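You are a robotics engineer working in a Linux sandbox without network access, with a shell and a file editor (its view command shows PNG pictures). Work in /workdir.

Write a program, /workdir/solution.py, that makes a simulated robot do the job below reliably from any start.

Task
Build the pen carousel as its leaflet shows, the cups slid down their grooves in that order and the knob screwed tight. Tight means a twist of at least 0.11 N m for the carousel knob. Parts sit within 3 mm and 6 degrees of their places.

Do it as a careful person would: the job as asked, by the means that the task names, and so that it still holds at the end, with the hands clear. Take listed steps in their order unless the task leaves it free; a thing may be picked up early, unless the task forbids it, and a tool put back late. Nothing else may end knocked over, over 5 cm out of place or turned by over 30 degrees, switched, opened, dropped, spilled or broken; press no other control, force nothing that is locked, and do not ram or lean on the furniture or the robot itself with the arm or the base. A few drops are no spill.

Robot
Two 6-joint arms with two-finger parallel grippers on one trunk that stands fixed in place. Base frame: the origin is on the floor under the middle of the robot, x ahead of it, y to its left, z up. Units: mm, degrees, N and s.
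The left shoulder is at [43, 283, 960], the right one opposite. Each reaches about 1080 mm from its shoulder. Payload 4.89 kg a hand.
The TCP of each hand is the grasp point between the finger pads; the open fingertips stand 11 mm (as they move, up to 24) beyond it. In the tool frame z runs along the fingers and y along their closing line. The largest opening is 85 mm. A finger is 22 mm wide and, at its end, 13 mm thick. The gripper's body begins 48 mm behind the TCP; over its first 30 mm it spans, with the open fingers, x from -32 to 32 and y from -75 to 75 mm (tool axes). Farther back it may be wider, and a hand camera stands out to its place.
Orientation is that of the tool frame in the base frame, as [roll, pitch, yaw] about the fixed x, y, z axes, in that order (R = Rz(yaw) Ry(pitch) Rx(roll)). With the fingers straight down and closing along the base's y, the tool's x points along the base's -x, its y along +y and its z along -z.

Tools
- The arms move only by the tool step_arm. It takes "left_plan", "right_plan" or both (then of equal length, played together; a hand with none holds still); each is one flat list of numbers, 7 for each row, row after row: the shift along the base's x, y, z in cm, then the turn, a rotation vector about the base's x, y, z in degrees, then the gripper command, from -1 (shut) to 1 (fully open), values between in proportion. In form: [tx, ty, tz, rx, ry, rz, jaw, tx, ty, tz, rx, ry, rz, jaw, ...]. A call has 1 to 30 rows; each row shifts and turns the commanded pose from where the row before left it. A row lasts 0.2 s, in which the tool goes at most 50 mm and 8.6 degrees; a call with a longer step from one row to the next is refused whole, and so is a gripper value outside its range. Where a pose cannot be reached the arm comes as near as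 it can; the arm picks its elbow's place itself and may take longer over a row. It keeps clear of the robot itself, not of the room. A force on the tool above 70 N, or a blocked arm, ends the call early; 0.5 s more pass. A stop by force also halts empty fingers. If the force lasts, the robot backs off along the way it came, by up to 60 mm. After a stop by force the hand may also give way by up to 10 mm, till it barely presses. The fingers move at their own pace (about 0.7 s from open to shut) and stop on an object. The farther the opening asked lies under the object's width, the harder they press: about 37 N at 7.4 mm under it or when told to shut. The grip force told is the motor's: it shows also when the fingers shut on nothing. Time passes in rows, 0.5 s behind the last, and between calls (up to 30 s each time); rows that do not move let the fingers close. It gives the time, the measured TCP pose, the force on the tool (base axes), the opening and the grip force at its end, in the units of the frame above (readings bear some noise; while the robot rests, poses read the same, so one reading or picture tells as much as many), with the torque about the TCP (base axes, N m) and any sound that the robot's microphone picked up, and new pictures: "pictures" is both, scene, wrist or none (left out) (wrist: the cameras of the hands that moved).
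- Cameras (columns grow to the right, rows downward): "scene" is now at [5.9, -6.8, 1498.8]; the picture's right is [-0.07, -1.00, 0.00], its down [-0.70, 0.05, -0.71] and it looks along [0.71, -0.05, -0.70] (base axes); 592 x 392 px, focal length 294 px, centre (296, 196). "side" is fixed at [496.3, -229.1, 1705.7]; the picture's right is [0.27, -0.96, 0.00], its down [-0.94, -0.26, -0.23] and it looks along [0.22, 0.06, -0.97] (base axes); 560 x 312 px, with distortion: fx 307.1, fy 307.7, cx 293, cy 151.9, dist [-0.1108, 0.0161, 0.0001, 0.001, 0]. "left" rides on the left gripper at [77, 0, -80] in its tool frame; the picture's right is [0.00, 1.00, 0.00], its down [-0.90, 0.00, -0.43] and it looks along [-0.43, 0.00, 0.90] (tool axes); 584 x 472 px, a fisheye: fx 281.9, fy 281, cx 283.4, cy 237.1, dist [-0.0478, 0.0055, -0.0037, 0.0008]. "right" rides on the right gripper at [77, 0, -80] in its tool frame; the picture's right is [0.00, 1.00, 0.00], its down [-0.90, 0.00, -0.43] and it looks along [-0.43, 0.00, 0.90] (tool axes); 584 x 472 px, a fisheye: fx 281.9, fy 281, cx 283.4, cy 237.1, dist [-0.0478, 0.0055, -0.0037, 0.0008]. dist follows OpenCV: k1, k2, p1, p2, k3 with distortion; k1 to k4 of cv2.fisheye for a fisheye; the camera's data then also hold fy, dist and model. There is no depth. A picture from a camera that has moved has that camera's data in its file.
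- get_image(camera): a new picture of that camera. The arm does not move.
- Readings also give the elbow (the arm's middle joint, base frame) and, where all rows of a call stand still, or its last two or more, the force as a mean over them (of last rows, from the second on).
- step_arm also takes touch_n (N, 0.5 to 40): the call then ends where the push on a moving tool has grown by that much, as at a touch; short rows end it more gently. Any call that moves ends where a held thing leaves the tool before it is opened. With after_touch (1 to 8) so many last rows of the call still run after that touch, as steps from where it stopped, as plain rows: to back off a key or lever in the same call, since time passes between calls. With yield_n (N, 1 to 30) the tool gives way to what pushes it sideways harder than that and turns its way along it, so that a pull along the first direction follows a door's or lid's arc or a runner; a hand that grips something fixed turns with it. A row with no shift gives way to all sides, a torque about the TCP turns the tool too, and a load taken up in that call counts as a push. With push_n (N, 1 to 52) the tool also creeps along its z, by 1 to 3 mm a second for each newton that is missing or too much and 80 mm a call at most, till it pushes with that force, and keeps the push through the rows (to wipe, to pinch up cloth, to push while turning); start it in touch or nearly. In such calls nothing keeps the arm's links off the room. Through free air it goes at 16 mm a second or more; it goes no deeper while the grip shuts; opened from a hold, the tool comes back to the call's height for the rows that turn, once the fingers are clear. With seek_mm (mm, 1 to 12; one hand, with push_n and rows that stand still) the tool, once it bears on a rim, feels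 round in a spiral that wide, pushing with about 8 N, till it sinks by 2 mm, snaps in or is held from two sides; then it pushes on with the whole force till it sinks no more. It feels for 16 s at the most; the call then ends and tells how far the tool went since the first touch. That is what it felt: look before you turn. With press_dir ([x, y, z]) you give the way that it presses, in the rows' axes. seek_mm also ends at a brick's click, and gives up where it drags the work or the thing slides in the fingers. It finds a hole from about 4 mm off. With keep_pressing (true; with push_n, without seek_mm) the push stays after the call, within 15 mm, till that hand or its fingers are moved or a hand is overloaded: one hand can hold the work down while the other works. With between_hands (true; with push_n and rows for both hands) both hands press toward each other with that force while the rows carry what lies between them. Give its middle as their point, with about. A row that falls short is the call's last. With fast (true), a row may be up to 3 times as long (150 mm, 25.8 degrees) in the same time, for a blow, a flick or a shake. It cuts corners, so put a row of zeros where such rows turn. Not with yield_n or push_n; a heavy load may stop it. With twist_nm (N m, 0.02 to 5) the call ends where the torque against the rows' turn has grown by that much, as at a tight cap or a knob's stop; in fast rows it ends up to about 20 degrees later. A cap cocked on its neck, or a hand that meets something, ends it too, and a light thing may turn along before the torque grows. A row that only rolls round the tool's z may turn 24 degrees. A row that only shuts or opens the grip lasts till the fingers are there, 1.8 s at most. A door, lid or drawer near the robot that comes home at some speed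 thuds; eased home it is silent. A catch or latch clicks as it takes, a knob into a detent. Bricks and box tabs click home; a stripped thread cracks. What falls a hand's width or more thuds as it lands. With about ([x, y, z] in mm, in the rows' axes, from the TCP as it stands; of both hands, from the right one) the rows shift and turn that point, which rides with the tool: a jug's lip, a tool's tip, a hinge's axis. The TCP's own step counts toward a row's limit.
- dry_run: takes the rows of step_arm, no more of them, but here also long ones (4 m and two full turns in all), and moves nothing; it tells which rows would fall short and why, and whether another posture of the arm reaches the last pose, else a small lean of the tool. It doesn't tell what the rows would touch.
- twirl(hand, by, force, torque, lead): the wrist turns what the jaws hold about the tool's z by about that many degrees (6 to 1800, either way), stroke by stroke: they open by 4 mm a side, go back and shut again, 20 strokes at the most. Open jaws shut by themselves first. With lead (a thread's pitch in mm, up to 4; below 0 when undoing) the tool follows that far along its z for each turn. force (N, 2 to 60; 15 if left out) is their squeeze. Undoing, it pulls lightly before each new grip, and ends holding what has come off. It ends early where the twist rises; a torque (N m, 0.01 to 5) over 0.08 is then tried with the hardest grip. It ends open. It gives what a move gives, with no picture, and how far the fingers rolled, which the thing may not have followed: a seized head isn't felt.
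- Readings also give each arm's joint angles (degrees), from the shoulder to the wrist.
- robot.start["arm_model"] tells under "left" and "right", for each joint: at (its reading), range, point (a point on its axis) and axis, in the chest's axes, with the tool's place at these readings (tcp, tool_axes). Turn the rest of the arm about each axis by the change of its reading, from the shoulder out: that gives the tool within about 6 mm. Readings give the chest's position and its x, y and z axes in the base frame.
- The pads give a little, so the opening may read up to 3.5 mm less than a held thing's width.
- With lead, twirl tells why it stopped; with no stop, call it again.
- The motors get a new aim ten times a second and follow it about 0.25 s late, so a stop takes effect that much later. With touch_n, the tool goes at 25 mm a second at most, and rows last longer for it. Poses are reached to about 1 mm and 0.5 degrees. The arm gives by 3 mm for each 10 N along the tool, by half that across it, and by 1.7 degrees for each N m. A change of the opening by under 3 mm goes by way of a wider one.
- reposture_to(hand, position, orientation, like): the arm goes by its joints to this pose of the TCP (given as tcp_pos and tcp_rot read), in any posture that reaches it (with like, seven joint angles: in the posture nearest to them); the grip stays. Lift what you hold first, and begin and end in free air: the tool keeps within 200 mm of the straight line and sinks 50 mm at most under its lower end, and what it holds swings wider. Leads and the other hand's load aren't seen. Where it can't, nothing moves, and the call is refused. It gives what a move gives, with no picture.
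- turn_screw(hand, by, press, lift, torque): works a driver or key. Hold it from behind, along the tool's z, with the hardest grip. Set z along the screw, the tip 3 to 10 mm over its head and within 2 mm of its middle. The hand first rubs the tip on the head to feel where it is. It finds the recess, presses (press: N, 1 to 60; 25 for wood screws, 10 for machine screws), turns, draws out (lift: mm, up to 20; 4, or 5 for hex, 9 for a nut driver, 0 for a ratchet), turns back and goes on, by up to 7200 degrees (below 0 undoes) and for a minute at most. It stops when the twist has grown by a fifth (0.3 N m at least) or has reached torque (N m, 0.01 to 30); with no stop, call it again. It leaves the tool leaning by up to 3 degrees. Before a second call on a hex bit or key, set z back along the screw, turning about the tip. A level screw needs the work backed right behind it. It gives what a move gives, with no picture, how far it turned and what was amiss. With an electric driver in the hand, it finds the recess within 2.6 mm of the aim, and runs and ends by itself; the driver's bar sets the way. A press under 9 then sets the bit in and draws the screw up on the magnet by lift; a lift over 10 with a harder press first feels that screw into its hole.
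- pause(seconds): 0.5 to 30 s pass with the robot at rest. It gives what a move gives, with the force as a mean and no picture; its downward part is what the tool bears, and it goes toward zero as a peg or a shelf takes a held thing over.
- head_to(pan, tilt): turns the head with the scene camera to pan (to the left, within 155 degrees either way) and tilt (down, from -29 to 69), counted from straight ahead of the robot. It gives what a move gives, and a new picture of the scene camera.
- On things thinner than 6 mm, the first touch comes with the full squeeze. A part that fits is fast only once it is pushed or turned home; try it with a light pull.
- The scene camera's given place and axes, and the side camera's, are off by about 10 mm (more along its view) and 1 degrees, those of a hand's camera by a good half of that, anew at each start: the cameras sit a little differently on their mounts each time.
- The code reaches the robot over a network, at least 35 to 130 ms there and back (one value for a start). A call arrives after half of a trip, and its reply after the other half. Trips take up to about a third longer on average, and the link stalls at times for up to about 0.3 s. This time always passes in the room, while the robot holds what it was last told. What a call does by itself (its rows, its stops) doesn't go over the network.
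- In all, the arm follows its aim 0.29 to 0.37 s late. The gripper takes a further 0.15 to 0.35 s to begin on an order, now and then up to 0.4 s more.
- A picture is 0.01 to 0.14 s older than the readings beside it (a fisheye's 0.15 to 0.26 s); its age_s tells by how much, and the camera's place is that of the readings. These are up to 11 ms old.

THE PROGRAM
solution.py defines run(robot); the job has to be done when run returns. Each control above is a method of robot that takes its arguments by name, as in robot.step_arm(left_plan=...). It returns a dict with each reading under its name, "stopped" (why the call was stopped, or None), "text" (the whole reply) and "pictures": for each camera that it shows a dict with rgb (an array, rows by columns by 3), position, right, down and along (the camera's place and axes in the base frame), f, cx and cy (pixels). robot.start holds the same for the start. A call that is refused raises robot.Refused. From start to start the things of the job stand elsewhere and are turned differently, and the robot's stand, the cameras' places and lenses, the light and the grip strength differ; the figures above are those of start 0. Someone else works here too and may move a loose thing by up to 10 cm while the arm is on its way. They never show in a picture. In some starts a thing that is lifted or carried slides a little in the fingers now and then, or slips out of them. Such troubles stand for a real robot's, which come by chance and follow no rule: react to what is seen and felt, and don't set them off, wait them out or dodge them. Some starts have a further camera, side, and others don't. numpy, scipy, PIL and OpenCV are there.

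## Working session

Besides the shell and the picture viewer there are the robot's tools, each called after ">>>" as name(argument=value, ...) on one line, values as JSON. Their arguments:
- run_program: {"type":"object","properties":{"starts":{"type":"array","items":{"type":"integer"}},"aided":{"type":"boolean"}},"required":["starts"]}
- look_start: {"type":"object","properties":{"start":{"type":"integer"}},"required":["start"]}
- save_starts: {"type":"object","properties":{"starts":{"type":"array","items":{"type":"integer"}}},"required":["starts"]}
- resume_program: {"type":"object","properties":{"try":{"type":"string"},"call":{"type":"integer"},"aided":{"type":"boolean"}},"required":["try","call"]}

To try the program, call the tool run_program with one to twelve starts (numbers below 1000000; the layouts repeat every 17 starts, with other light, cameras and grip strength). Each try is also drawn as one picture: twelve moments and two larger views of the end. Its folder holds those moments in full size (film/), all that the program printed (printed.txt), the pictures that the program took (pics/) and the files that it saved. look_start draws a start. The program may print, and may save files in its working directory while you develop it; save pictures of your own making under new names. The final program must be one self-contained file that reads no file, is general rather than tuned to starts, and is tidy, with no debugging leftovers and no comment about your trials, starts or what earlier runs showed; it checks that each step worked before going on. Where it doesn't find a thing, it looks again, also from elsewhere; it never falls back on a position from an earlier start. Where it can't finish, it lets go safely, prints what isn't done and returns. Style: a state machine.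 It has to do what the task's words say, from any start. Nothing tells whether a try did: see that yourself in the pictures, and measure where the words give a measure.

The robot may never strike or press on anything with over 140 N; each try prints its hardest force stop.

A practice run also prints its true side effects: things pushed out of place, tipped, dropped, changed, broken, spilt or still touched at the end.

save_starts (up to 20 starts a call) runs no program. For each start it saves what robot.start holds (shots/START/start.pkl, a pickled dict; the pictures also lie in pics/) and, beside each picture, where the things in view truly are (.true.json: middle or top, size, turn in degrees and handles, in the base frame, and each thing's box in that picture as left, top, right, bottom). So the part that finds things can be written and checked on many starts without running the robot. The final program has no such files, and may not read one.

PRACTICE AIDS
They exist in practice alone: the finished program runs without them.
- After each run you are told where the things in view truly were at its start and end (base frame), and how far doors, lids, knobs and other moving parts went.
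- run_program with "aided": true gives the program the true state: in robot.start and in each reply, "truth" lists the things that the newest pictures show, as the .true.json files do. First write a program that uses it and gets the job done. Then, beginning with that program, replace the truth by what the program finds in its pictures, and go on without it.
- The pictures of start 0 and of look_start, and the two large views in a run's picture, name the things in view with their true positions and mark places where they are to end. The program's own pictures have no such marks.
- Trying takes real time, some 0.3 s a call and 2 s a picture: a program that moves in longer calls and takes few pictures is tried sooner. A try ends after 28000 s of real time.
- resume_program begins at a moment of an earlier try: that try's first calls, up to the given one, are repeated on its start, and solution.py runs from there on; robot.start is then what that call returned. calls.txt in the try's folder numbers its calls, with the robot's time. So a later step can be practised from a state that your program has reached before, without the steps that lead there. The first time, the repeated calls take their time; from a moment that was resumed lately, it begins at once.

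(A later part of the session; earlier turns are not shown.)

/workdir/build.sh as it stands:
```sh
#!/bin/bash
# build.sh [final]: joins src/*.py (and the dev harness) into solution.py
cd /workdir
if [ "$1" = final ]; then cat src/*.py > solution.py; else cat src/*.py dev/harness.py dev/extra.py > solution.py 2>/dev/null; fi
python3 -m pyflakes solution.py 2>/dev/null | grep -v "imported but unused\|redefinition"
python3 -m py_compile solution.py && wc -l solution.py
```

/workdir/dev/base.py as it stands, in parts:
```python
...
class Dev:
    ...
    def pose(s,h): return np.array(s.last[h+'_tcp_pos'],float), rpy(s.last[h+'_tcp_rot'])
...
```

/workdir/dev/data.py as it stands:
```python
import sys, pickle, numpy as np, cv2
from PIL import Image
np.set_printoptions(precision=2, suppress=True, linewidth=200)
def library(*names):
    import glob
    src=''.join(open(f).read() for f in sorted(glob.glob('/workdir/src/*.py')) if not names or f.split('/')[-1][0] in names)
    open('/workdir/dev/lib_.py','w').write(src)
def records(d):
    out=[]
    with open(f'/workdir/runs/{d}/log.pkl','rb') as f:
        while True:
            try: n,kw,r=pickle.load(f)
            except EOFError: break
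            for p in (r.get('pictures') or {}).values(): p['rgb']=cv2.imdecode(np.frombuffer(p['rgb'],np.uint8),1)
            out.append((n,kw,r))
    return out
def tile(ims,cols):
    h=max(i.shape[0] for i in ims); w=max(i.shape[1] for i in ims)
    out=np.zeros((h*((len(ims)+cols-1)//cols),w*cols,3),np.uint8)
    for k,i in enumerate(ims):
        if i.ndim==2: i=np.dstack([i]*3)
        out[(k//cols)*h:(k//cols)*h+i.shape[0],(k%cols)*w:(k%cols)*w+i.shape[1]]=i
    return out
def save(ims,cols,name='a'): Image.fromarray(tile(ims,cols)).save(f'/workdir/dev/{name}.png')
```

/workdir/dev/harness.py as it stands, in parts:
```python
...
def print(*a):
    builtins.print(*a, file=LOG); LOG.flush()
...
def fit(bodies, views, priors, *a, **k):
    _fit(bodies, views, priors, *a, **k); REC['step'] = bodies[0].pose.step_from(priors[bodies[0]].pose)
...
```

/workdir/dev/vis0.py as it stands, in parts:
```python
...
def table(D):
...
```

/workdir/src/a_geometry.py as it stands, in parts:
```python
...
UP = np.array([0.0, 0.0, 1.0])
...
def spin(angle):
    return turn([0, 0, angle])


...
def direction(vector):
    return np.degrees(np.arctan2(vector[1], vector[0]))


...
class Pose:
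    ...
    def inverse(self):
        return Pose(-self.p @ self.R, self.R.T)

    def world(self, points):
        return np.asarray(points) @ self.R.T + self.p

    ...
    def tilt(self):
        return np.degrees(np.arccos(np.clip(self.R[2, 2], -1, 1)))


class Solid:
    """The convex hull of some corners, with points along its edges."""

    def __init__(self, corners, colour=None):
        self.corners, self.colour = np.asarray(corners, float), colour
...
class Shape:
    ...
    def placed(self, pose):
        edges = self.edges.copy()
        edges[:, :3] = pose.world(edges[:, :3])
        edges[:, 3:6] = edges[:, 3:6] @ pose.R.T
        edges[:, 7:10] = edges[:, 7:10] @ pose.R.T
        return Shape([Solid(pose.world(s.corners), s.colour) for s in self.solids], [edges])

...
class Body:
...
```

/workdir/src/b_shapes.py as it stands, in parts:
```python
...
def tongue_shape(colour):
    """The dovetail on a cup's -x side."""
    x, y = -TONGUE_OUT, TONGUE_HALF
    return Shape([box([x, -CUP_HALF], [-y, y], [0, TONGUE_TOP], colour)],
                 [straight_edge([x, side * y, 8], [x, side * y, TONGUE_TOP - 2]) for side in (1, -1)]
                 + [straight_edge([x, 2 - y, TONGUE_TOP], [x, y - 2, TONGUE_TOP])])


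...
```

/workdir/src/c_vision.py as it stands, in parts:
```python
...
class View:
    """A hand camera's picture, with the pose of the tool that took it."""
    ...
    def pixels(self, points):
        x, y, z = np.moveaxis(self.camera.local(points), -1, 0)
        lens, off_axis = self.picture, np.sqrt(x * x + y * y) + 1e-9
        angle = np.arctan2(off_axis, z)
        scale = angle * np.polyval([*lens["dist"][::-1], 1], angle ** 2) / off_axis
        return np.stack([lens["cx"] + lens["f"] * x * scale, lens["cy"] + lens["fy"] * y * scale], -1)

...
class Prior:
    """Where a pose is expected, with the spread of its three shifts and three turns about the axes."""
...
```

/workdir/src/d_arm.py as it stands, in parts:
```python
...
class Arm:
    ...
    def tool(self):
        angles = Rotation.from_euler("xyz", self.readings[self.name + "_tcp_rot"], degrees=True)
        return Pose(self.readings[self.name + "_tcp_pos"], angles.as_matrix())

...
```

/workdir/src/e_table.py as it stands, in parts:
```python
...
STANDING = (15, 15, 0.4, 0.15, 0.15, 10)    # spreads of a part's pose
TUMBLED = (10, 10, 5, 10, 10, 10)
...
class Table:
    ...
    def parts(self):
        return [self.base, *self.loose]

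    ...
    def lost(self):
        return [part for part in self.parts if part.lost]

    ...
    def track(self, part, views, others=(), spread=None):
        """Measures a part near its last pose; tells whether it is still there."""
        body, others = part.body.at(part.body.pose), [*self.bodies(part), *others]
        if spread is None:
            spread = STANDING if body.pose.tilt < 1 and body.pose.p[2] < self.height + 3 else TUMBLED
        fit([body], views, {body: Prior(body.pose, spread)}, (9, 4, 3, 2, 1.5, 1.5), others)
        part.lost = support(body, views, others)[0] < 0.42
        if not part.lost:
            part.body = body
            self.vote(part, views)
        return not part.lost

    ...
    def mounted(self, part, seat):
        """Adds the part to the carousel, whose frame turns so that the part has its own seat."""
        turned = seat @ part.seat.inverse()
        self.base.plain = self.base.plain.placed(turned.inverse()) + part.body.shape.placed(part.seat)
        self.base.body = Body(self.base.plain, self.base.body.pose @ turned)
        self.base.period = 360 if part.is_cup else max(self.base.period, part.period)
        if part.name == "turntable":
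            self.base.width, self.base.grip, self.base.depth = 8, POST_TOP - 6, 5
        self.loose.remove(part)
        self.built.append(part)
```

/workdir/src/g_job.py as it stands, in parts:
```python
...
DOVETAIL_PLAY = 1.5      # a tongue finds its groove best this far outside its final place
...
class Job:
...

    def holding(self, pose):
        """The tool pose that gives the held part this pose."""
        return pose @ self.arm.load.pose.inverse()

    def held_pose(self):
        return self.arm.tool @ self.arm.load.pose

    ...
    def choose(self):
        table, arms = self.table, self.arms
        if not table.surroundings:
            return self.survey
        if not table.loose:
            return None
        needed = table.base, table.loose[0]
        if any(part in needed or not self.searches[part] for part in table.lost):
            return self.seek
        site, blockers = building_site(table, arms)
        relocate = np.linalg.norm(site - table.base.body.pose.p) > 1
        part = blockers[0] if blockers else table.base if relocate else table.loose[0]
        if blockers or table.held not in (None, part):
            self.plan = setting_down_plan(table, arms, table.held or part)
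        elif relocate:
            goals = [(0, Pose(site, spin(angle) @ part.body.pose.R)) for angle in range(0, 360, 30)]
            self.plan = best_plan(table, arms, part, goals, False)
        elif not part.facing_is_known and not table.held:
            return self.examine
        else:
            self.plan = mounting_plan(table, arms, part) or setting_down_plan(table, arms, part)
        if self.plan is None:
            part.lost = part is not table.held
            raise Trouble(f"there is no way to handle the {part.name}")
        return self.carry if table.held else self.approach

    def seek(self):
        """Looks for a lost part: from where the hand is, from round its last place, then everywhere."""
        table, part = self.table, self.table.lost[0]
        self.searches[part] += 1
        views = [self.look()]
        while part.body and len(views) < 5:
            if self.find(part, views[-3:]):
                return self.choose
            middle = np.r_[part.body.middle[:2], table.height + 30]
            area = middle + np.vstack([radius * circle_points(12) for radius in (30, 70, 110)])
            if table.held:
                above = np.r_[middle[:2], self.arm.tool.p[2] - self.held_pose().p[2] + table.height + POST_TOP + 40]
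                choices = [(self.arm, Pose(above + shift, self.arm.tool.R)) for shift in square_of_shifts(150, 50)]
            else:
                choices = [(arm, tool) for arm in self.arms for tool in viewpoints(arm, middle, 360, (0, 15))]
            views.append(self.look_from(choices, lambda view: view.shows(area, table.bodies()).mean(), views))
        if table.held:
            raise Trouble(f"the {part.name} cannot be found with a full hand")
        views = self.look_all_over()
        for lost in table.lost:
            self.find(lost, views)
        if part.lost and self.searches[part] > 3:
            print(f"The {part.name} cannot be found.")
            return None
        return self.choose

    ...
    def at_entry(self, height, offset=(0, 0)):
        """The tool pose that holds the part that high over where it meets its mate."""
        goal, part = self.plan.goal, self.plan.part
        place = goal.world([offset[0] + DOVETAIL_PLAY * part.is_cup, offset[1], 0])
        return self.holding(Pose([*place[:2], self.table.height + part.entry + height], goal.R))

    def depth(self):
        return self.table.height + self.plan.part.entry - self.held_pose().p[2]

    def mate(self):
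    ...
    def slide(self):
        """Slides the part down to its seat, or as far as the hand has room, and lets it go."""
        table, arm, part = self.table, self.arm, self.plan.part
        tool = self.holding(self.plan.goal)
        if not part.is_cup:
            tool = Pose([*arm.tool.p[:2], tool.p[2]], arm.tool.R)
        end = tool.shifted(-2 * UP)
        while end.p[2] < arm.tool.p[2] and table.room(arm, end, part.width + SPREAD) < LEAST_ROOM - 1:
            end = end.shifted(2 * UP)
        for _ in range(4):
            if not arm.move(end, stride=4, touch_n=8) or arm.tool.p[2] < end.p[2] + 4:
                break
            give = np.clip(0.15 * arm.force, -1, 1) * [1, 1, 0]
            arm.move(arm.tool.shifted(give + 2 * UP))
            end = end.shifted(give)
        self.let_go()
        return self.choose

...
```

```bash
cd /workdir && cut -c1-200 runs/016_start0/trace.txt | head -70; echo; tail -25 runs/016_start1/trace.txt | cut -c1-200
```

```text
[0 t=0] survey left ['foot', 'ring', 'turntable', 'red cup', 'yellow cup', 'teal cup', 'blue cup', 'knob']
   locate foot True [733.98 -96.49 730.12] tilt 0 ERR [-0.1 -0.4  0.6] yaw 0.0 tilt 0.1/0 
   locate ring True [623.08  71.41 730.21] tilt 0 ERR [ 0.1 -0.6  0.7] yaw 0.0 tilt 0.0/0 
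   locate turntable True [804.23 122.53 730.47] tilt 0 ERR [0.3 0.6 0.5] yaw -0.2 tilt 0.0/0 
   locate red cup True [ 724.02 -294.92  730.33] tilt 0 ERR [-0.5  0.2  0.3] yaw -0.5 tilt 0.2/0 [ 0.93 -1.49 -0.66 -1.19]
   locate yellow cup True [ 846.09 -239.93  730.73] tilt 0 ERR [-0.2 -0.3  0.7] yaw 0.6 tilt 0.2/0 [ 0.57 -0.92 -2.37 -0.65]
   locate teal cup True [904.9  -82.67 730.01] tilt 0 ERR [ 0.3 -0.5  0. ] yaw -0.3 tilt 0.2/0 [ 0.43 -0.47 -1.3  -1.83]
   locate blue cup True [ 636.52 -239.66  730.51] tilt 0 ERR [-0.4 -0.4  0.5] yaw -0.2 tilt 0.1/0 [ 0.88 -1.29 -0.51 -0.69]
   locate knob True [653.55 198.74 730.06] tilt 0 ERR [-0.4 -0.3 -0.2] yaw 0.0 tilt 0.0/0 
   table 730.243899903722 [array([ 79.89,  -2.01, -83.97]), array([ 76.85,  -0.94, -80.86])]
   plan right ring mounts=True cost 19 lean 0->0 roll 29->88 from [623.  71. 730.] to [734. -96. 746.] cpu 1.4
[44 t=63] approach right ring
   track ring True [0.83 0.95] [622.96  72.07 730.43] ERR [-0.   0.1  0.9] yaw 0.0 tilt 0.0/0 
[49 t=91] take right ring
   # 50 step_arm 5  [623.0, 71.2, 754.0] F [0.6, 0.7, 0.5] M [0.0, -0.01, 0.04] 
[55 t=99] carry right ring
   load True [0.63 0.92] at [ 0.55  0.29 23.75] step [-0.4   0.25  0.11 -0.23 -0.18  0.01] w 40.3 ERR [-0.3  0.7  0.2] yaw 0.0 tilt 0.3/1
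   track foot True [0.8  0.87] [734.01 -96.02 730.21] ERR [-0.4  0.2  0.7] yaw 0.0 tilt 0.3/0 
[59 t=104] mate right ring
   load True [0.65 0.92] at [ 0.81  0.2  23.34] step [ 0.15 -0.23  0.41 -0.54 -0.06 -0.  ] w 40.3 ERR [-0.4  0.1  0.4] yaw 0.0 tilt 0.6/1
   track foot True [0.81 0.89] [734.21 -96.11 730.06] ERR [-0.2  0.1  0.6] yaw 0.0 tilt 0.3/0 
   # 68 step_arm 2.5  [734.0, -95.2, 897.8] F [-0.2, 0.2, -1.2] M [0.01, 0.04, -0.03] depth 6.8
[68 t=116] slide right ring
   # 69 step_arm 8  [733.8, -95.0, 836.9] F [0.9, -0.3, -1.8] M [0.02, -0.01, 0.01] depth 67.7
[71 t=123] seek right ['ring']
   track foot True [0.78 0.77] [733.8  -95.97 729.81] ERR [-0.3 -0.1  0.3] yaw 0.0 tilt 0.1/0 
   seated ring True [0.75 0.94] [ 0.24  0.17 -0.59  0.02 -0.09 -0.  ]
The ring is in its place.
choose: there is no way to handle the foot
[73 t=124] recover right ['foot']
[75 t=127] seek right ['foot']
   track foot True [0.77 0.75] [1471.76 -163.53 1458.72] ERR [737.8 -68.1 729.2] yaw 0.0 tilt 0.4/0 
choose: there is no way to handle the foot
[77 t=128] recover right ['foot']
[79 t=131] seek right ['foot']
   track foot True [0.77 0.74] [1472.54 -163.59 1458.29] ERR [738.6 -68.1 728.8] yaw 0.0 tilt 0.4/0 
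choose: there is no way to handle the foot
[81 t=132] recover right ['foot']
[82 t=134] seek right ['foot']
   track foot True [0.76 0.74] [1471.89 -163.54 1458.25] ERR [737.9 -68.1 728.7] yaw 0.0 tilt 0.4/0 
choose: there is no way to handle the foot
[84 t=135] recover right ['foot']
[85 t=136] seek right ['foot']
   track foot True [0.77 0.74] [1470.08 -163.23 1452.98] ERR [736.  -67.8 723.5] yaw 0.0 tilt 0.4/0 
choose: there is no way to handle the foot
[87 t=138] recover right ['foot']
[88 t=139] seek right ['foot']
   track foot True [0.76 0.74] [1470.22 -163.24 1453.  ] ERR [736.2 -67.8 723.5] yaw 0.0 tilt 0.4/0 
choose: there is no way to handle the foot
[90 t=140] recover right ['foot']
[91 t=142] seek right ['foot']
   track foot True [0.77 0.73] [1470.24 -163.23 1452.52] ERR [736.2 -67.8 723. ] yaw 0.0 tilt 0.4/0 
choose: there is no way to handle the foot
[93 t=143] recover right ['foot']
[94 t=145] seek right ['foot']
   track foot True [0.75 0.74] [1470.57 -163.26 1452.22] ERR [736.6 -67.8 722.7] yaw 0.0 tilt 0.4/0 
choose: there is no way to handle the foot
[96 t=146] recover right ['foot']
[97 t=148] seek right ['foot']
   track foot True [0.75 0.74] [1470.17 -163.23 1452.62] ERR [736.1 -67.8 723.1] yaw 0.0 tilt 0.4/0 
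choose: there is no way to handle the foot
[99 t=148] recover right ['foot']
[100 t=150] seek right ['foot']
   track foot True [0.77 0.73] [1470.8  -163.27 1452.05] ERR [736.8 -67.8 722.5] yaw 0.0 tilt 0.4/0 
choose: there is no way to handle the foot
[102 t=151] recover right ['foot']
[103 t=152] seek right ['foot']
   track foot True [0.77 0.73] [1470.27 -163.23 1452.18] ERR [736.3 -67.8 722.7] yaw 0.0 tilt 0.4/0 
choose: there is no way to handle the foot
[105 t=154] recover right ['foot']

   track foot True [0.74 0.68] [1508.25  -64.5  1456.95] ERR [755.5 -37.9 727.5] yaw 0.0 tilt 0.4/0 
choose: there is no way to handle the foot
[115 t=167] recover right ['foot']
[116 t=169] seek right ['foot']
   track foot True [0.74 0.69] [1507.92  -64.49 1457.19] ERR [755.2 -37.9 727.7] yaw 0.0 tilt 0.3/0 
choose: there is no way to handle the foot
[118 t=170] recover right ['foot']
[119 t=172] seek right ['foot']
   track foot True [0.74 0.68] [1508.02  -64.5  1457.  ] ERR [755.3 -37.9 727.5] yaw 0.0 tilt 0.4/0 
choose: there is no way to handle the foot
[121 t=173] recover right ['foot']
[122 t=174] seek right ['foot']
   track foot True [0.73 0.7 ] [1509.1   -64.54 1456.72] ERR [756.4 -38.  727.2] yaw 0.0 tilt 0.4/0 
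choose: there is no way to handle the foot
[124 t=175] recover right ['foot']
[125 t=177] seek right ['foot']
   track foot True [0.73 0.69] [1508.18  -64.51 1457.28] ERR [755.4 -37.9 727.8] yaw 0.0 tilt 0.4/0 
choose: there is no way to handle the foot
Not done: the turntable is not in its place.
Not done: the red cup is not in its place.
Not done: the yellow cup is not in its place.
Not done: the teal cup is not in its place.
Not done: the blue cup is not in its place.
Not done: the knob is not in its place.
END t=185 calls 129 cpu 34
```

```bash
cd /workdir && cat > dev/ed.py <<'EOF'
def sub(f, a, b, n=1):
    f='/workdir/src/'+f if '/' not in f else f
    s=open(f).read(); assert a in s, (f,a); open(f,'w').write(s.replace(a,b,n))
def between(f, a, b, new):
    f='/workdir/src/'+f if '/' not in f else f
    s=open(f).read(); i=s.index(a); j=s.index(b,i+1) if b else len(s); open(f,'w').write(s[:i]+new+s[j:])
EOF
PYTHONPATH=dev python3 - <<'EOF'
from ed import *
sub('e_table.py','''        turned = seat @ part.seat.inverse()
        self.base.plain = self.base.plain.placed(turned.inverse()) + part.body.shape.placed(part.seat)
        self.base.body = Body(self.base.plain, self.base.body.pose @ turned)
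''','''        frame = seat @ part.seat.inverse()
        added = part.plain + tongue_shape(part.colour) if part.is_cup else part.plain
        self.base.plain = self.base.plain.placed(frame.inverse() @ self.base.body.pose) + added.placed(part.seat)
        self.base.body = Body(self.base.plain, frame)
''')
sub('e_table.py','''        if spread is None:
            spread = STANDING if body.pose.tilt < 1 and body.pose.p[2] < self.height + 3 else TUMBLED
        fit([body], views, {body: Prior(body.pose, spread)}, (9, 4, 3, 2, 1.5, 1.5), others)
''','''        prior = Prior(body.pose, spread or TUMBLED)
        if body.pose.tilt < 4 and body.pose.p[2] < self.height + 3:
            prior = Prior(Pose([*body.pose.p[:2], self.height], body.pose.upright), STANDING)
        fit([body], views, {body: prior}, (9, 4, 3, 2, 1.5, 1.5), others)
''')
sub('a_geometry.py','''        return np.degrees(np.arccos(np.clip(self.R[2, 2], -1, 1)))
''','''        return np.degrees(np.arccos(np.clip(self.R[2, 2], -1, 1)))

    @property
    def upright(self):
        """The orientation without its tilt."""
        return spin(direction(self.R[:, 0]))
''')
sub('g_job.py','''        place = goal.world([offset[0] + DOVETAIL_PLAY * part.is_cup, offset[1], 0])
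        return self.holding(Pose([*place[:2], self.table.height + part.entry + height], goal.R))
''','''        place = goal.world([offset[0] + DOVETAIL_PLAY * part.is_cup, offset[1], part.entry - part.seat.p[2]])
        return self.holding(Pose(place + height * UP, goal.upright))
''')
sub('g_job.py','''        return self.table.height + self.plan.part.entry - self.held_pose().p[2]
''','''        return self.at_entry(0).p[2] - self.arm.tool.p[2]
''')
sub('g_job.py','''        needed = table.base, table.loose[0]
        if any(part in needed or not self.searches[part] for part in table.lost):
            return self.seek
''','''        if self.wanted():
            return self.seek
''')
sub('g_job.py','''        table, part = self.table, self.table.lost[0]
''','''        table, part = self.table, self.wanted()[0]
''')
sub('g_job.py','''    def holding(self, pose):''','''    def wanted(self):
        """The lost parts that are needed now or have not been sought yet."""
        return [part for part in self.table.lost if part in self.table.parts[:2] or not self.searches[part]]

    def holding(self, pose):''')
sub('g_job.py','''        tool = self.holding(self.plan.goal)
        if not''','''        tool = self.holding(Pose(self.plan.goal.p, self.plan.goal.upright))
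        if not''')
EOF
./build.sh
```

```text
1617 solution.py
```

>>> run_program(starts=[0,1,2], aided=true)

```text
start 0: the program ran to its end; ended at 739 s after 338 calls; force stops 0; side effects: none; picture: runs/017_start0/film.png
truly, at the start (base frame, mm): carousel foot middle [734.0, -96.0, 805.0], turned -98.0 degrees; bearing ring middle [623.0, 72.0, 734.0], turned -10.0 degrees; carousel turntable middle [804.0, 122.0, 786.0], turned -73.0 degrees; red pen cup middle [725.0, -292.0, 780.0], turned -96.0 degrees; yellow pen cup middle [849.0, -241.0, 774.0], turned 151.0 degrees; teal pen cup middle [904.0, -85.0, 768.0], turned 76.0 degrees; blue pen cup middle [639.0, -237.0, 762.0], turned -132.0 degrees; carousel knob middle [654.0, 199.0, 743.0], turned 172.0 degrees; teal washi tape roll middle [670.0, 300.0, 742.0], turned -90.0 degrees; yellow washi tape roll middle [780.0, 305.0, 737.0], turned -90.0 degrees; tape stand middle [710.0, 430.0, 761.0], turned -90.0 degrees; pink washi tape roll middle [860.0, 390.0, 737.0], turned -90.0 degrees
truly, at the end (base frame, mm): carousel foot middle [734.0, -96.0, 805.0], turned -99.0 degrees; bearing ring middle [734.0, -96.0, 750.0], turned 43.0 degrees; carousel turntable middle [735.0, -96.0, 811.0], turned -111.0 degrees; red pen cup middle [715.0, -146.0, 810.0], turned 69.0 degrees; yellow pen cup middle [779.0, -114.0, 804.0], turned -21.0 degrees; teal pen cup middle [753.0, -51.0, 798.0], turned 68.0 degrees; blue pen cup middle [689.0, -79.0, 792.0], turned 159.0 degrees; carousel knob middle [734.0, -96.0, 881.0], turned 79.0 degrees; tape spindle middle [730.0, 570.0, 783.0], turned -90.0 degrees; tape stand middle [710.0, 430.0, 761.0], turned -90.0 degrees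; teal washi tape roll middle [670.0, 300.0, 742.0], turned -90.0 degrees
built 7 t 739.2

start 1: the program ran to its end; ended at 915 s after 401 calls; force stops 0; side effects: none; picture: runs/017_start1/film.png
truly, at the start (base frame, mm): carousel foot middle [753.0, -27.0, 805.0], turned -94.0 degrees; bearing ring middle [617.0, -29.0, 734.0], turned 50.0 degrees; carousel turntable middle [833.0, 172.0, 786.0], turned -89.0 degrees; red pen cup middle [661.0, -270.0, 780.0], turned 118.0 degrees; yellow pen cup middle [639.0, -179.0, 774.0], turned 109.0 degrees; teal pen cup middle [804.0, -166.0, 768.0], turned 174.0 degrees; blue pen cup middle [892.0, -335.0, 762.0], turned -179.0 degrees; carousel knob middle [695.0, 158.0, 743.0], turned -102.0 degrees; teal washi tape roll middle [670.0, 300.0, 742.0], turned -90.0 degrees; yellow washi tape roll middle [780.0, 305.0, 737.0], turned -90.0 degrees; tape stand middle [710.0, 430.0, 761.0], turned -90.0 degrees; pink washi tape roll middle [860.0, 390.0, 737.0], turned -90.0 degrees
truly, at the end (base frame, mm): carousel foot middle [753.0, -27.0, 805.0], turned -94.0 degrees; bearing ring middle [753.0, -26.0, 750.0], turned 108.0 degrees; carousel turntable middle [753.0, -27.0, 811.0], turned -93.0 degrees; red pen cup middle [756.0, 21.0, 810.0], turned 87.0 degrees; yellow pen cup middle [705.0, -24.0, 804.0], turned 177.0 degrees; teal pen cup middle [751.0, -76.0, 798.0], turned -92.0 degrees; blue pen cup middle [802.0, -29.0, 792.0], turned -2.0 degrees; carousel knob middle [753.0, -27.0, 881.0], turned -10.0 degrees; tape spindle middle [730.0, 570.0, 783.0], turned -90.0 degrees; tape stand middle [710.0, 430.0, 761.0], turned -90.0 degrees; teal washi tape roll middle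 [670.0, 300.0, 742.0], turned -90.0 degrees
built 7 t 915.0

start 2: the program ran to its end; ended at 730 s after 342 calls; force stops 0; side effects: none; picture: runs/017_start2/film.png
truly, at the start (base frame, mm): carousel foot middle [757.0, -63.0, 805.0], turned -87.0 degrees; bearing ring middle [768.0, -205.0, 734.0], turned -56.0 degrees; carousel turntable middle [821.0, 136.0, 786.0], turned -72.0 degrees; red pen cup middle [669.0, -271.0, 780.0], turned 169.0 degrees; yellow pen cup middle [644.0, -190.0, 774.0], turned -94.0 degrees; teal pen cup middle [910.0, -135.0, 768.0], turned -108.0 degrees; blue pen cup middle [834.0, -301.0, 762.0], turned 10.0 degrees; carousel knob middle [682.0, 63.0, 743.0], turned 87.0 degrees; teal washi tape roll middle [670.0, 300.0, 742.0], turned -90.0 degrees; yellow washi tape roll middle [780.0, 305.0, 737.0], turned -90.0 degrees
truly, at the end (base frame, mm): carousel foot middle [757.0, -63.0, 805.0], turned -87.0 degrees; bearing ring middle [758.0, -63.0, 750.0], turned 13.0 degrees; carousel turntable middle [757.0, -63.0, 811.0], turned 176.0 degrees; red pen cup middle [761.0, -15.0, 810.0], turned 86.0 degrees; yellow pen cup middle [709.0, -60.0, 804.0], turned 176.0 degrees; teal pen cup middle [755.0, -112.0, 798.0], turned -92.0 degrees; blue pen cup middle [805.0, -67.0, 792.0], turned -4.0 degrees; carousel knob middle [757.0, -63.0, 881.0], turned 16.0 degrees; tape spindle middle [730.0, 570.0, 783.0], turned -90.0 degrees; tape stand middle [710.0, 430.0, 761.0], turned -90.0 degrees; teal washi tape roll middle [670.0, 300.0, 742.0], turned -90.0 degrees
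built 7 t 730.4
```

```bash
cd /workdir && grep -n "The turntable is in" runs/017_start0/trace.txt; awk '/The ring is in/,/The red cup is in/' runs/017_start0/trace.txt | cut -c1-190
```

```text
47:The turntable is in its place.
The ring is in its place.
   plan left turntable mounts=True cost 31 lean 0->0 roll 14->-3 from [804. 122. 730.] to [734. -96. 755.] cpu 2.1
[70 t=128] approach right turntable
   track turntable True [0.82 0.61] [804.48 122.55 730.48] ERR [0.5 0.7 0.5] yaw 0.0 tilt 0.1/0 
[77 t=146] take left turntable
   # 78 step_arm 5  [805.5, 122.7, 831.6] F [0.1, -0.5, -1.0] M [0.0, 0.01, -0.01] 
[80 t=151] carry left turntable
   load True [0.81 0.58] at [  0.51   0.44 100.5 ] step [ 0.09  0.44  0.31 -0.03  0.03 -0.09] w 21.5 ERR [ 0.1 -0.   1.2] yaw 0.4 tilt 0.2/0
   track foot True [0.64 0.84] [733.77 -95.9  730.18] ERR [-0.1  0.3  0.7] yaw 0.0 tilt 0.2/0 
[84 t=156] mate left turntable
   load True [0.72 0.42] at [  0.59   0.46 100.43] step [-0.06  0.06  0.07 -0.    0.01  0.14] w 21.5 ERR [0.5 0.2 1.4] yaw 0.1 tilt 0.2/0
   track foot True [0.64 0.84] [733.77 -95.92 730.17] ERR [-0.1  0.3  0.7] yaw 0.0 tilt 0.2/0 
   # 94 step_arm 2.5  [733.9, -97.4, 975.2] F [0.1, 0.4, -1.6] M [-0.01, 0.02, 0.02] depth 6.4
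[94 t=170] slide left turntable
   # 95 step_arm 8  [734.1, -96.6, 857.3] F [-0.5, 0.2, -2.4] M [0.0, -0.01, 0.02] depth 124.3
   # 96 step_arm 8  [734.2, -96.7, 856.7] F [0.5, 0.8, 2.7] M [-0.01, 0.09, -0.01] depth 124.9
[98 t=181] seek left ['turntable']
   track foot True [0.46 0.  ] [733.95 -95.92 730.2 ] ERR [-0.   0.1  0.7] yaw 0.0 tilt 0.0/0 
   seated turntable True [0.79 0.6 ] [ 0.4  -0.85  0.94 -0.01  0.07 -0.28]
The turntable is in its place.
   plan right red cup mounts=True cost 14 lean 0->0 roll -96->52 from [ 724. -295.  730.] to [751. -48. 759.] cpu 0.1
[100 t=182] approach left red cup
   track red cup True [0.82 0.82] [ 724.58 -294.55  730.85] ERR [-0.   0.4  0.9] yaw -0.5 tilt 0.1/0 [ 1.6  -1.49 -0.65 -1.22]
[107 t=196] take right red cup
   # 108 step_arm 5  [723.7, -295.5, 822.8] F [0.4, 0.0, 0.6] M [0.01, 0.01, 0.0] 
[110 t=201] carry right red cup
   # 112 ['heard: thud']
carry: stopped in row 7 (right hand): the held thing left the tool; the commanded pose is now the measured one
[112 t=206] recover right red cup
[114 t=209] seek right ['red cup']
   track foot True [0.65 0.54] [734.72 -96.58 730.46] ERR [0.7 0.5 0.2] yaw 0.4 tilt 0.0/0 
   seated red cup False [0.23 0.  ] [-0.13 -0.35 -7.85  2.36 -0.91 -0.23]
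   track red cup False [-0.18  0.04] [ 742.83 -221.69  905.35] ERR [  7.3 121.8 197.4] yaw -148.4 tilt 0.2/90 [ 1.6  -1.49 -0.65 -1.22]
   locate red cup False
   track foot True [0.71 0.55] [734.59 -96.62 730.3 ] ERR [0.7 0.4 0. ] yaw 0.4 tilt 0.1/0 
   seated red cup False [0.09 0.  ] [ 0.76  0.07 -6.58  0.2   1.43  3.72]
   track red cup False [-0.17  0.03] [ 742.83 -221.69  905.35] ERR [  7.3 121.8 197.4] yaw -148.4 tilt 0.2/90 [ 1.6  -1.49 -0.65 -1.22]
   locate red cup False
   locate red cup True [ 737.27 -390.85  756.19] tilt 90 ERR [-0.6 -0.  -5. ] yaw -72.1 tilt 90.2/90 [ 0.   -0.3  -0.14 -0.16]
[120 t=218] examine right []
   track red cup True [0.81 0.88] [ 737.3  -390.68  756.41] ERR [-0.5  0.1 -5.7] yaw -0.4 tilt 91.3/90 [ 0.   -1.15 -0.39 -0.46]
[124 t=228] examine right []
   track red cup True [0.88 0.87] [ 737.69 -390.84  756.04] ERR [-0.  0. -5.] yaw 75.4 tilt 90.0/90 [ 0.   -1.15 -0.68 -1.21]
[128 t=237] examine right []
   track red cup True [0.84 0.93] [ 737.13 -390.7   756.05] ERR [-0.7  0.2 -4.7] yaw -112.7 tilt 89.7/90 [ 0.   -1.41 -0.85 -1.21]
[132 t=244] examine right []
   track red cup True [0.81 0.88] [ 738.57 -391.06  756.63] ERR [ 0.7 -0.2 -4.4] yaw -38.6 tilt 90.1/90 [ 0.   -1.41 -0.98 -1.3 ]
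[136 t=253] examine right []
   track red cup True [0.81 0.86] [ 737.99 -393.32  756.21] ERR [ 0.5 -2.4 -4.3] yaw 163.3 tilt 89.4/90 [ 0.   -1.41 -1.29 -1.46]
   plan right red cup mounts=True cost 111 lean 33->56 roll -97->-115 from [ 738. -393.  756.] to [ 717. -145.  760.] cpu 0.2
[141 t=266] approach right red cup
   track red cup True [0.87 0.85] [ 737.86 -391.13  756.  ] ERR [ 0.  -0.3 -5. ] yaw -100.9 tilt 90.0/90 [ 0.   -1.41 -1.91 -1.46]
[146 t=276] take right red cup
   # 147 step_arm 5  [732.8, -300.3, 763.5] F [-0.2, 0.2, 0.1] M [0.02, -0.01, -0.02] 
[149 t=282] carry right red cup
   load True [0.83 0.69] at [-71.11   0.91  56.74] step [ 0.83 -0.14 -0.01 -0.25 -0.21  0.29] w 49.9 ERR [ 2.3  4.4 -0.9] yaw -179.2 tilt 0.6/180
   track foot True [0.76 0.39] [734.83 -96.89 730.26] ERR [ 1.  -0.1 -0. ] yaw 0.1 tilt 0.2/0 
[154 t=290] mate right red cup
   load True [0.85 0.64] at [-71.18   0.74  56.93] step [-0.11  0.17 -0.17  0.13  0.07  0.06] w 49.9 ERR [ 2.4  4.2 -0.5] yaw -179.8 tilt 0.4/180
   track foot True [0.73 0.41] [734.79 -96.79 730.04] ERR [ 0.9  0.1 -0.3] yaw 0.2 tilt 0.1/0 
   # 165 step_arm 2.5 STOP [713.4, -153.8, 904.3] F [0.9, 0.4, 0.5] M [0.02, 0.02, 0.0] depth 1.0
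   load True [0.84 0.65] at [-71.22   0.65  56.97] step [-0.08  0.04 -0.05  0.02  0.05 -0.07] w 49.9 ERR [ 3.   4.2 -1.7] yaw -179.8 tilt 0.1/180
   track foot True [0.74 0.41] [734.8  -96.75 730.06] ERR [-0.1  0.1 -0.2] yaw 0.2 tilt 0.1/0 
   # 171 step_arm 2.5  [712.9, -154.4, 897.7] F [-0.4, -0.1, -0.4] M [0.0, -0.02, -0.01] depth 7.7
[171 t=313] slide right red cup
   # 172 step_arm 8  [714.0, -152.2, 849.7] F [-0.3, -3.4, 2.3] M [-0.09, 0.05, 0.04] depth 55.7
[174 t=319] seek right ['red cup']
   track foot True [0.68 0.54] [734.63 -96.76 730.58] ERR [ 0.6 -0.9  0.3] yaw 0.3 tilt 0.1/0 
   seated red cup True [0.81 0.74] [ 0.24  0.24 -0.14  0.02 -0.42 -0.37]
The red cup is in its place.
```

View /workdir/runs/017_start0/film.png

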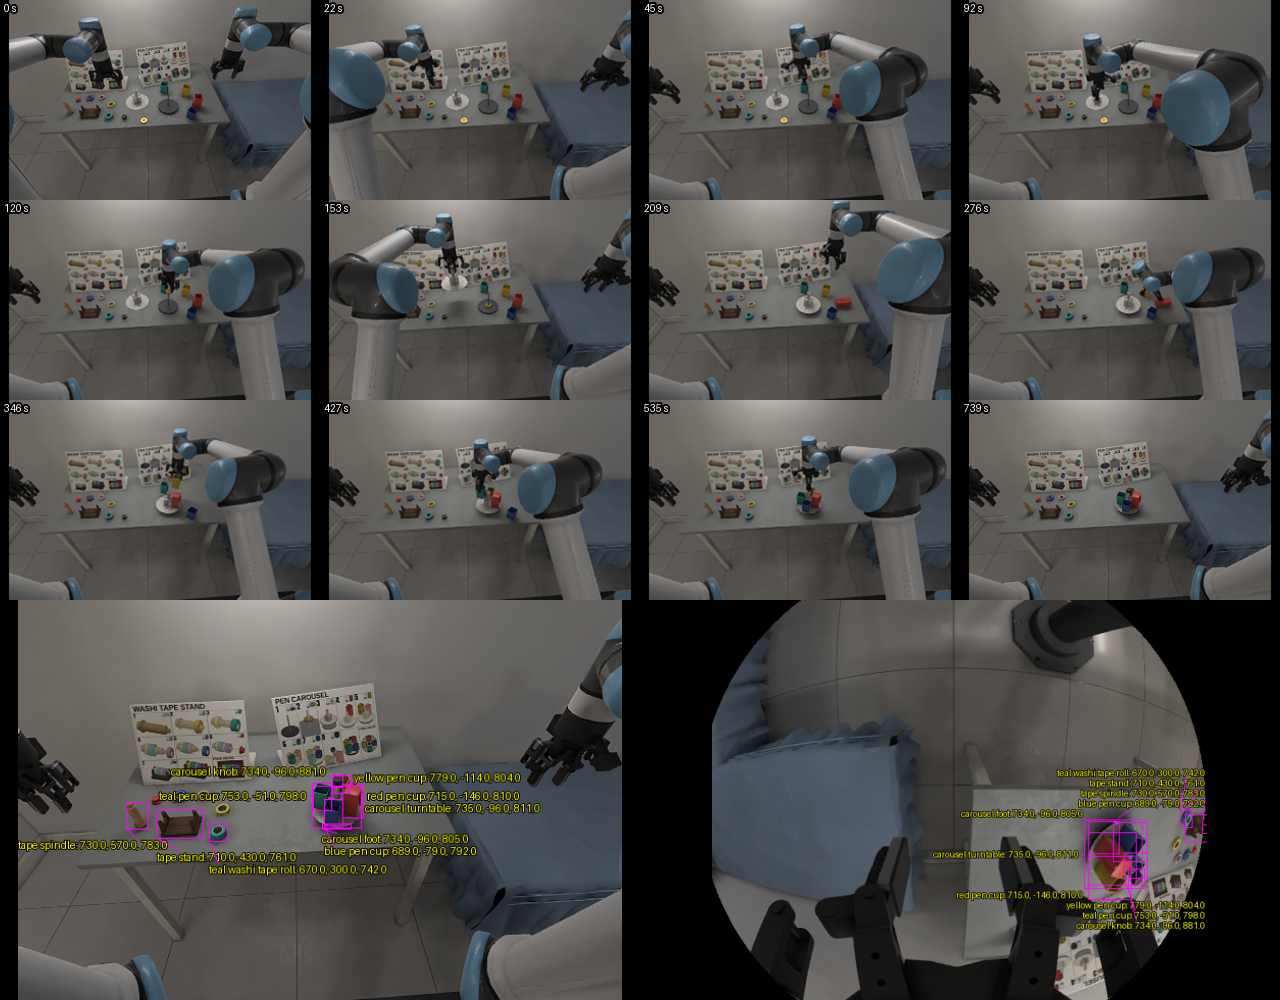

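```bash
cd /workdir/dev && cat > t_flip.py <<'EOF'
from common import *
rec=records('017_start0'); rd=dict(rec[0][2]); ims=[]
arms={n:Arm(None,n,rd) for n in ('left','right')}
for i,(n,kw,r) in enumerate(rec):
    rd.update(r)
    if n=='get_image' and 114<i<176:
        a=arms[kw['camera']]; v=View(r['pictures'][a.name],a.tool,a.mount,a.width,730)
        t=[t for t in r['truth'] if 'red pen' in t['name']]
        if not t: continue
        c=v.pixels(np.array(t[0]['centre'])).astype(int); im=cv2.copyMakeBorder(v.picture['rgb'],100,100,100,100,0)
        ims.append(cv2.resize(im[c[1]+20:c[1]+180,c[0]+20:c[0]+180],None,fx=1.6,fy=1.6,interpolation=cv2.INTER_CUBIC)); print(i,t[0]['centre'],t[0]['yaw'],t[0]['tilt'])
save(ims[:12],4)
EOF
python3 t_flip.py
```

```text
116 [734.0, -341.0, 758.0] 94.0 90
120 [734.0, -341.0, 758.0] 94.0 90
124 [734.0, -341.0, 758.0] 94.0 90
128 [734.0, -341.0, 758.0] 94.0 90
132 [734.0, -341.0, 758.0] 94.0 90
136 [734.0, -341.0, 758.0] 94.0 90
141 [734.0, -341.0, 758.0] 94.0 90
146 [734.0, -341.0, 758.0] 94.0 90
154 [806.0, -239.0, 886.0] 70.0 180
160 [716.0, -147.0, 873.0] 70.0 180
169 [716.0, -147.0, 874.0] 70.0 180
```

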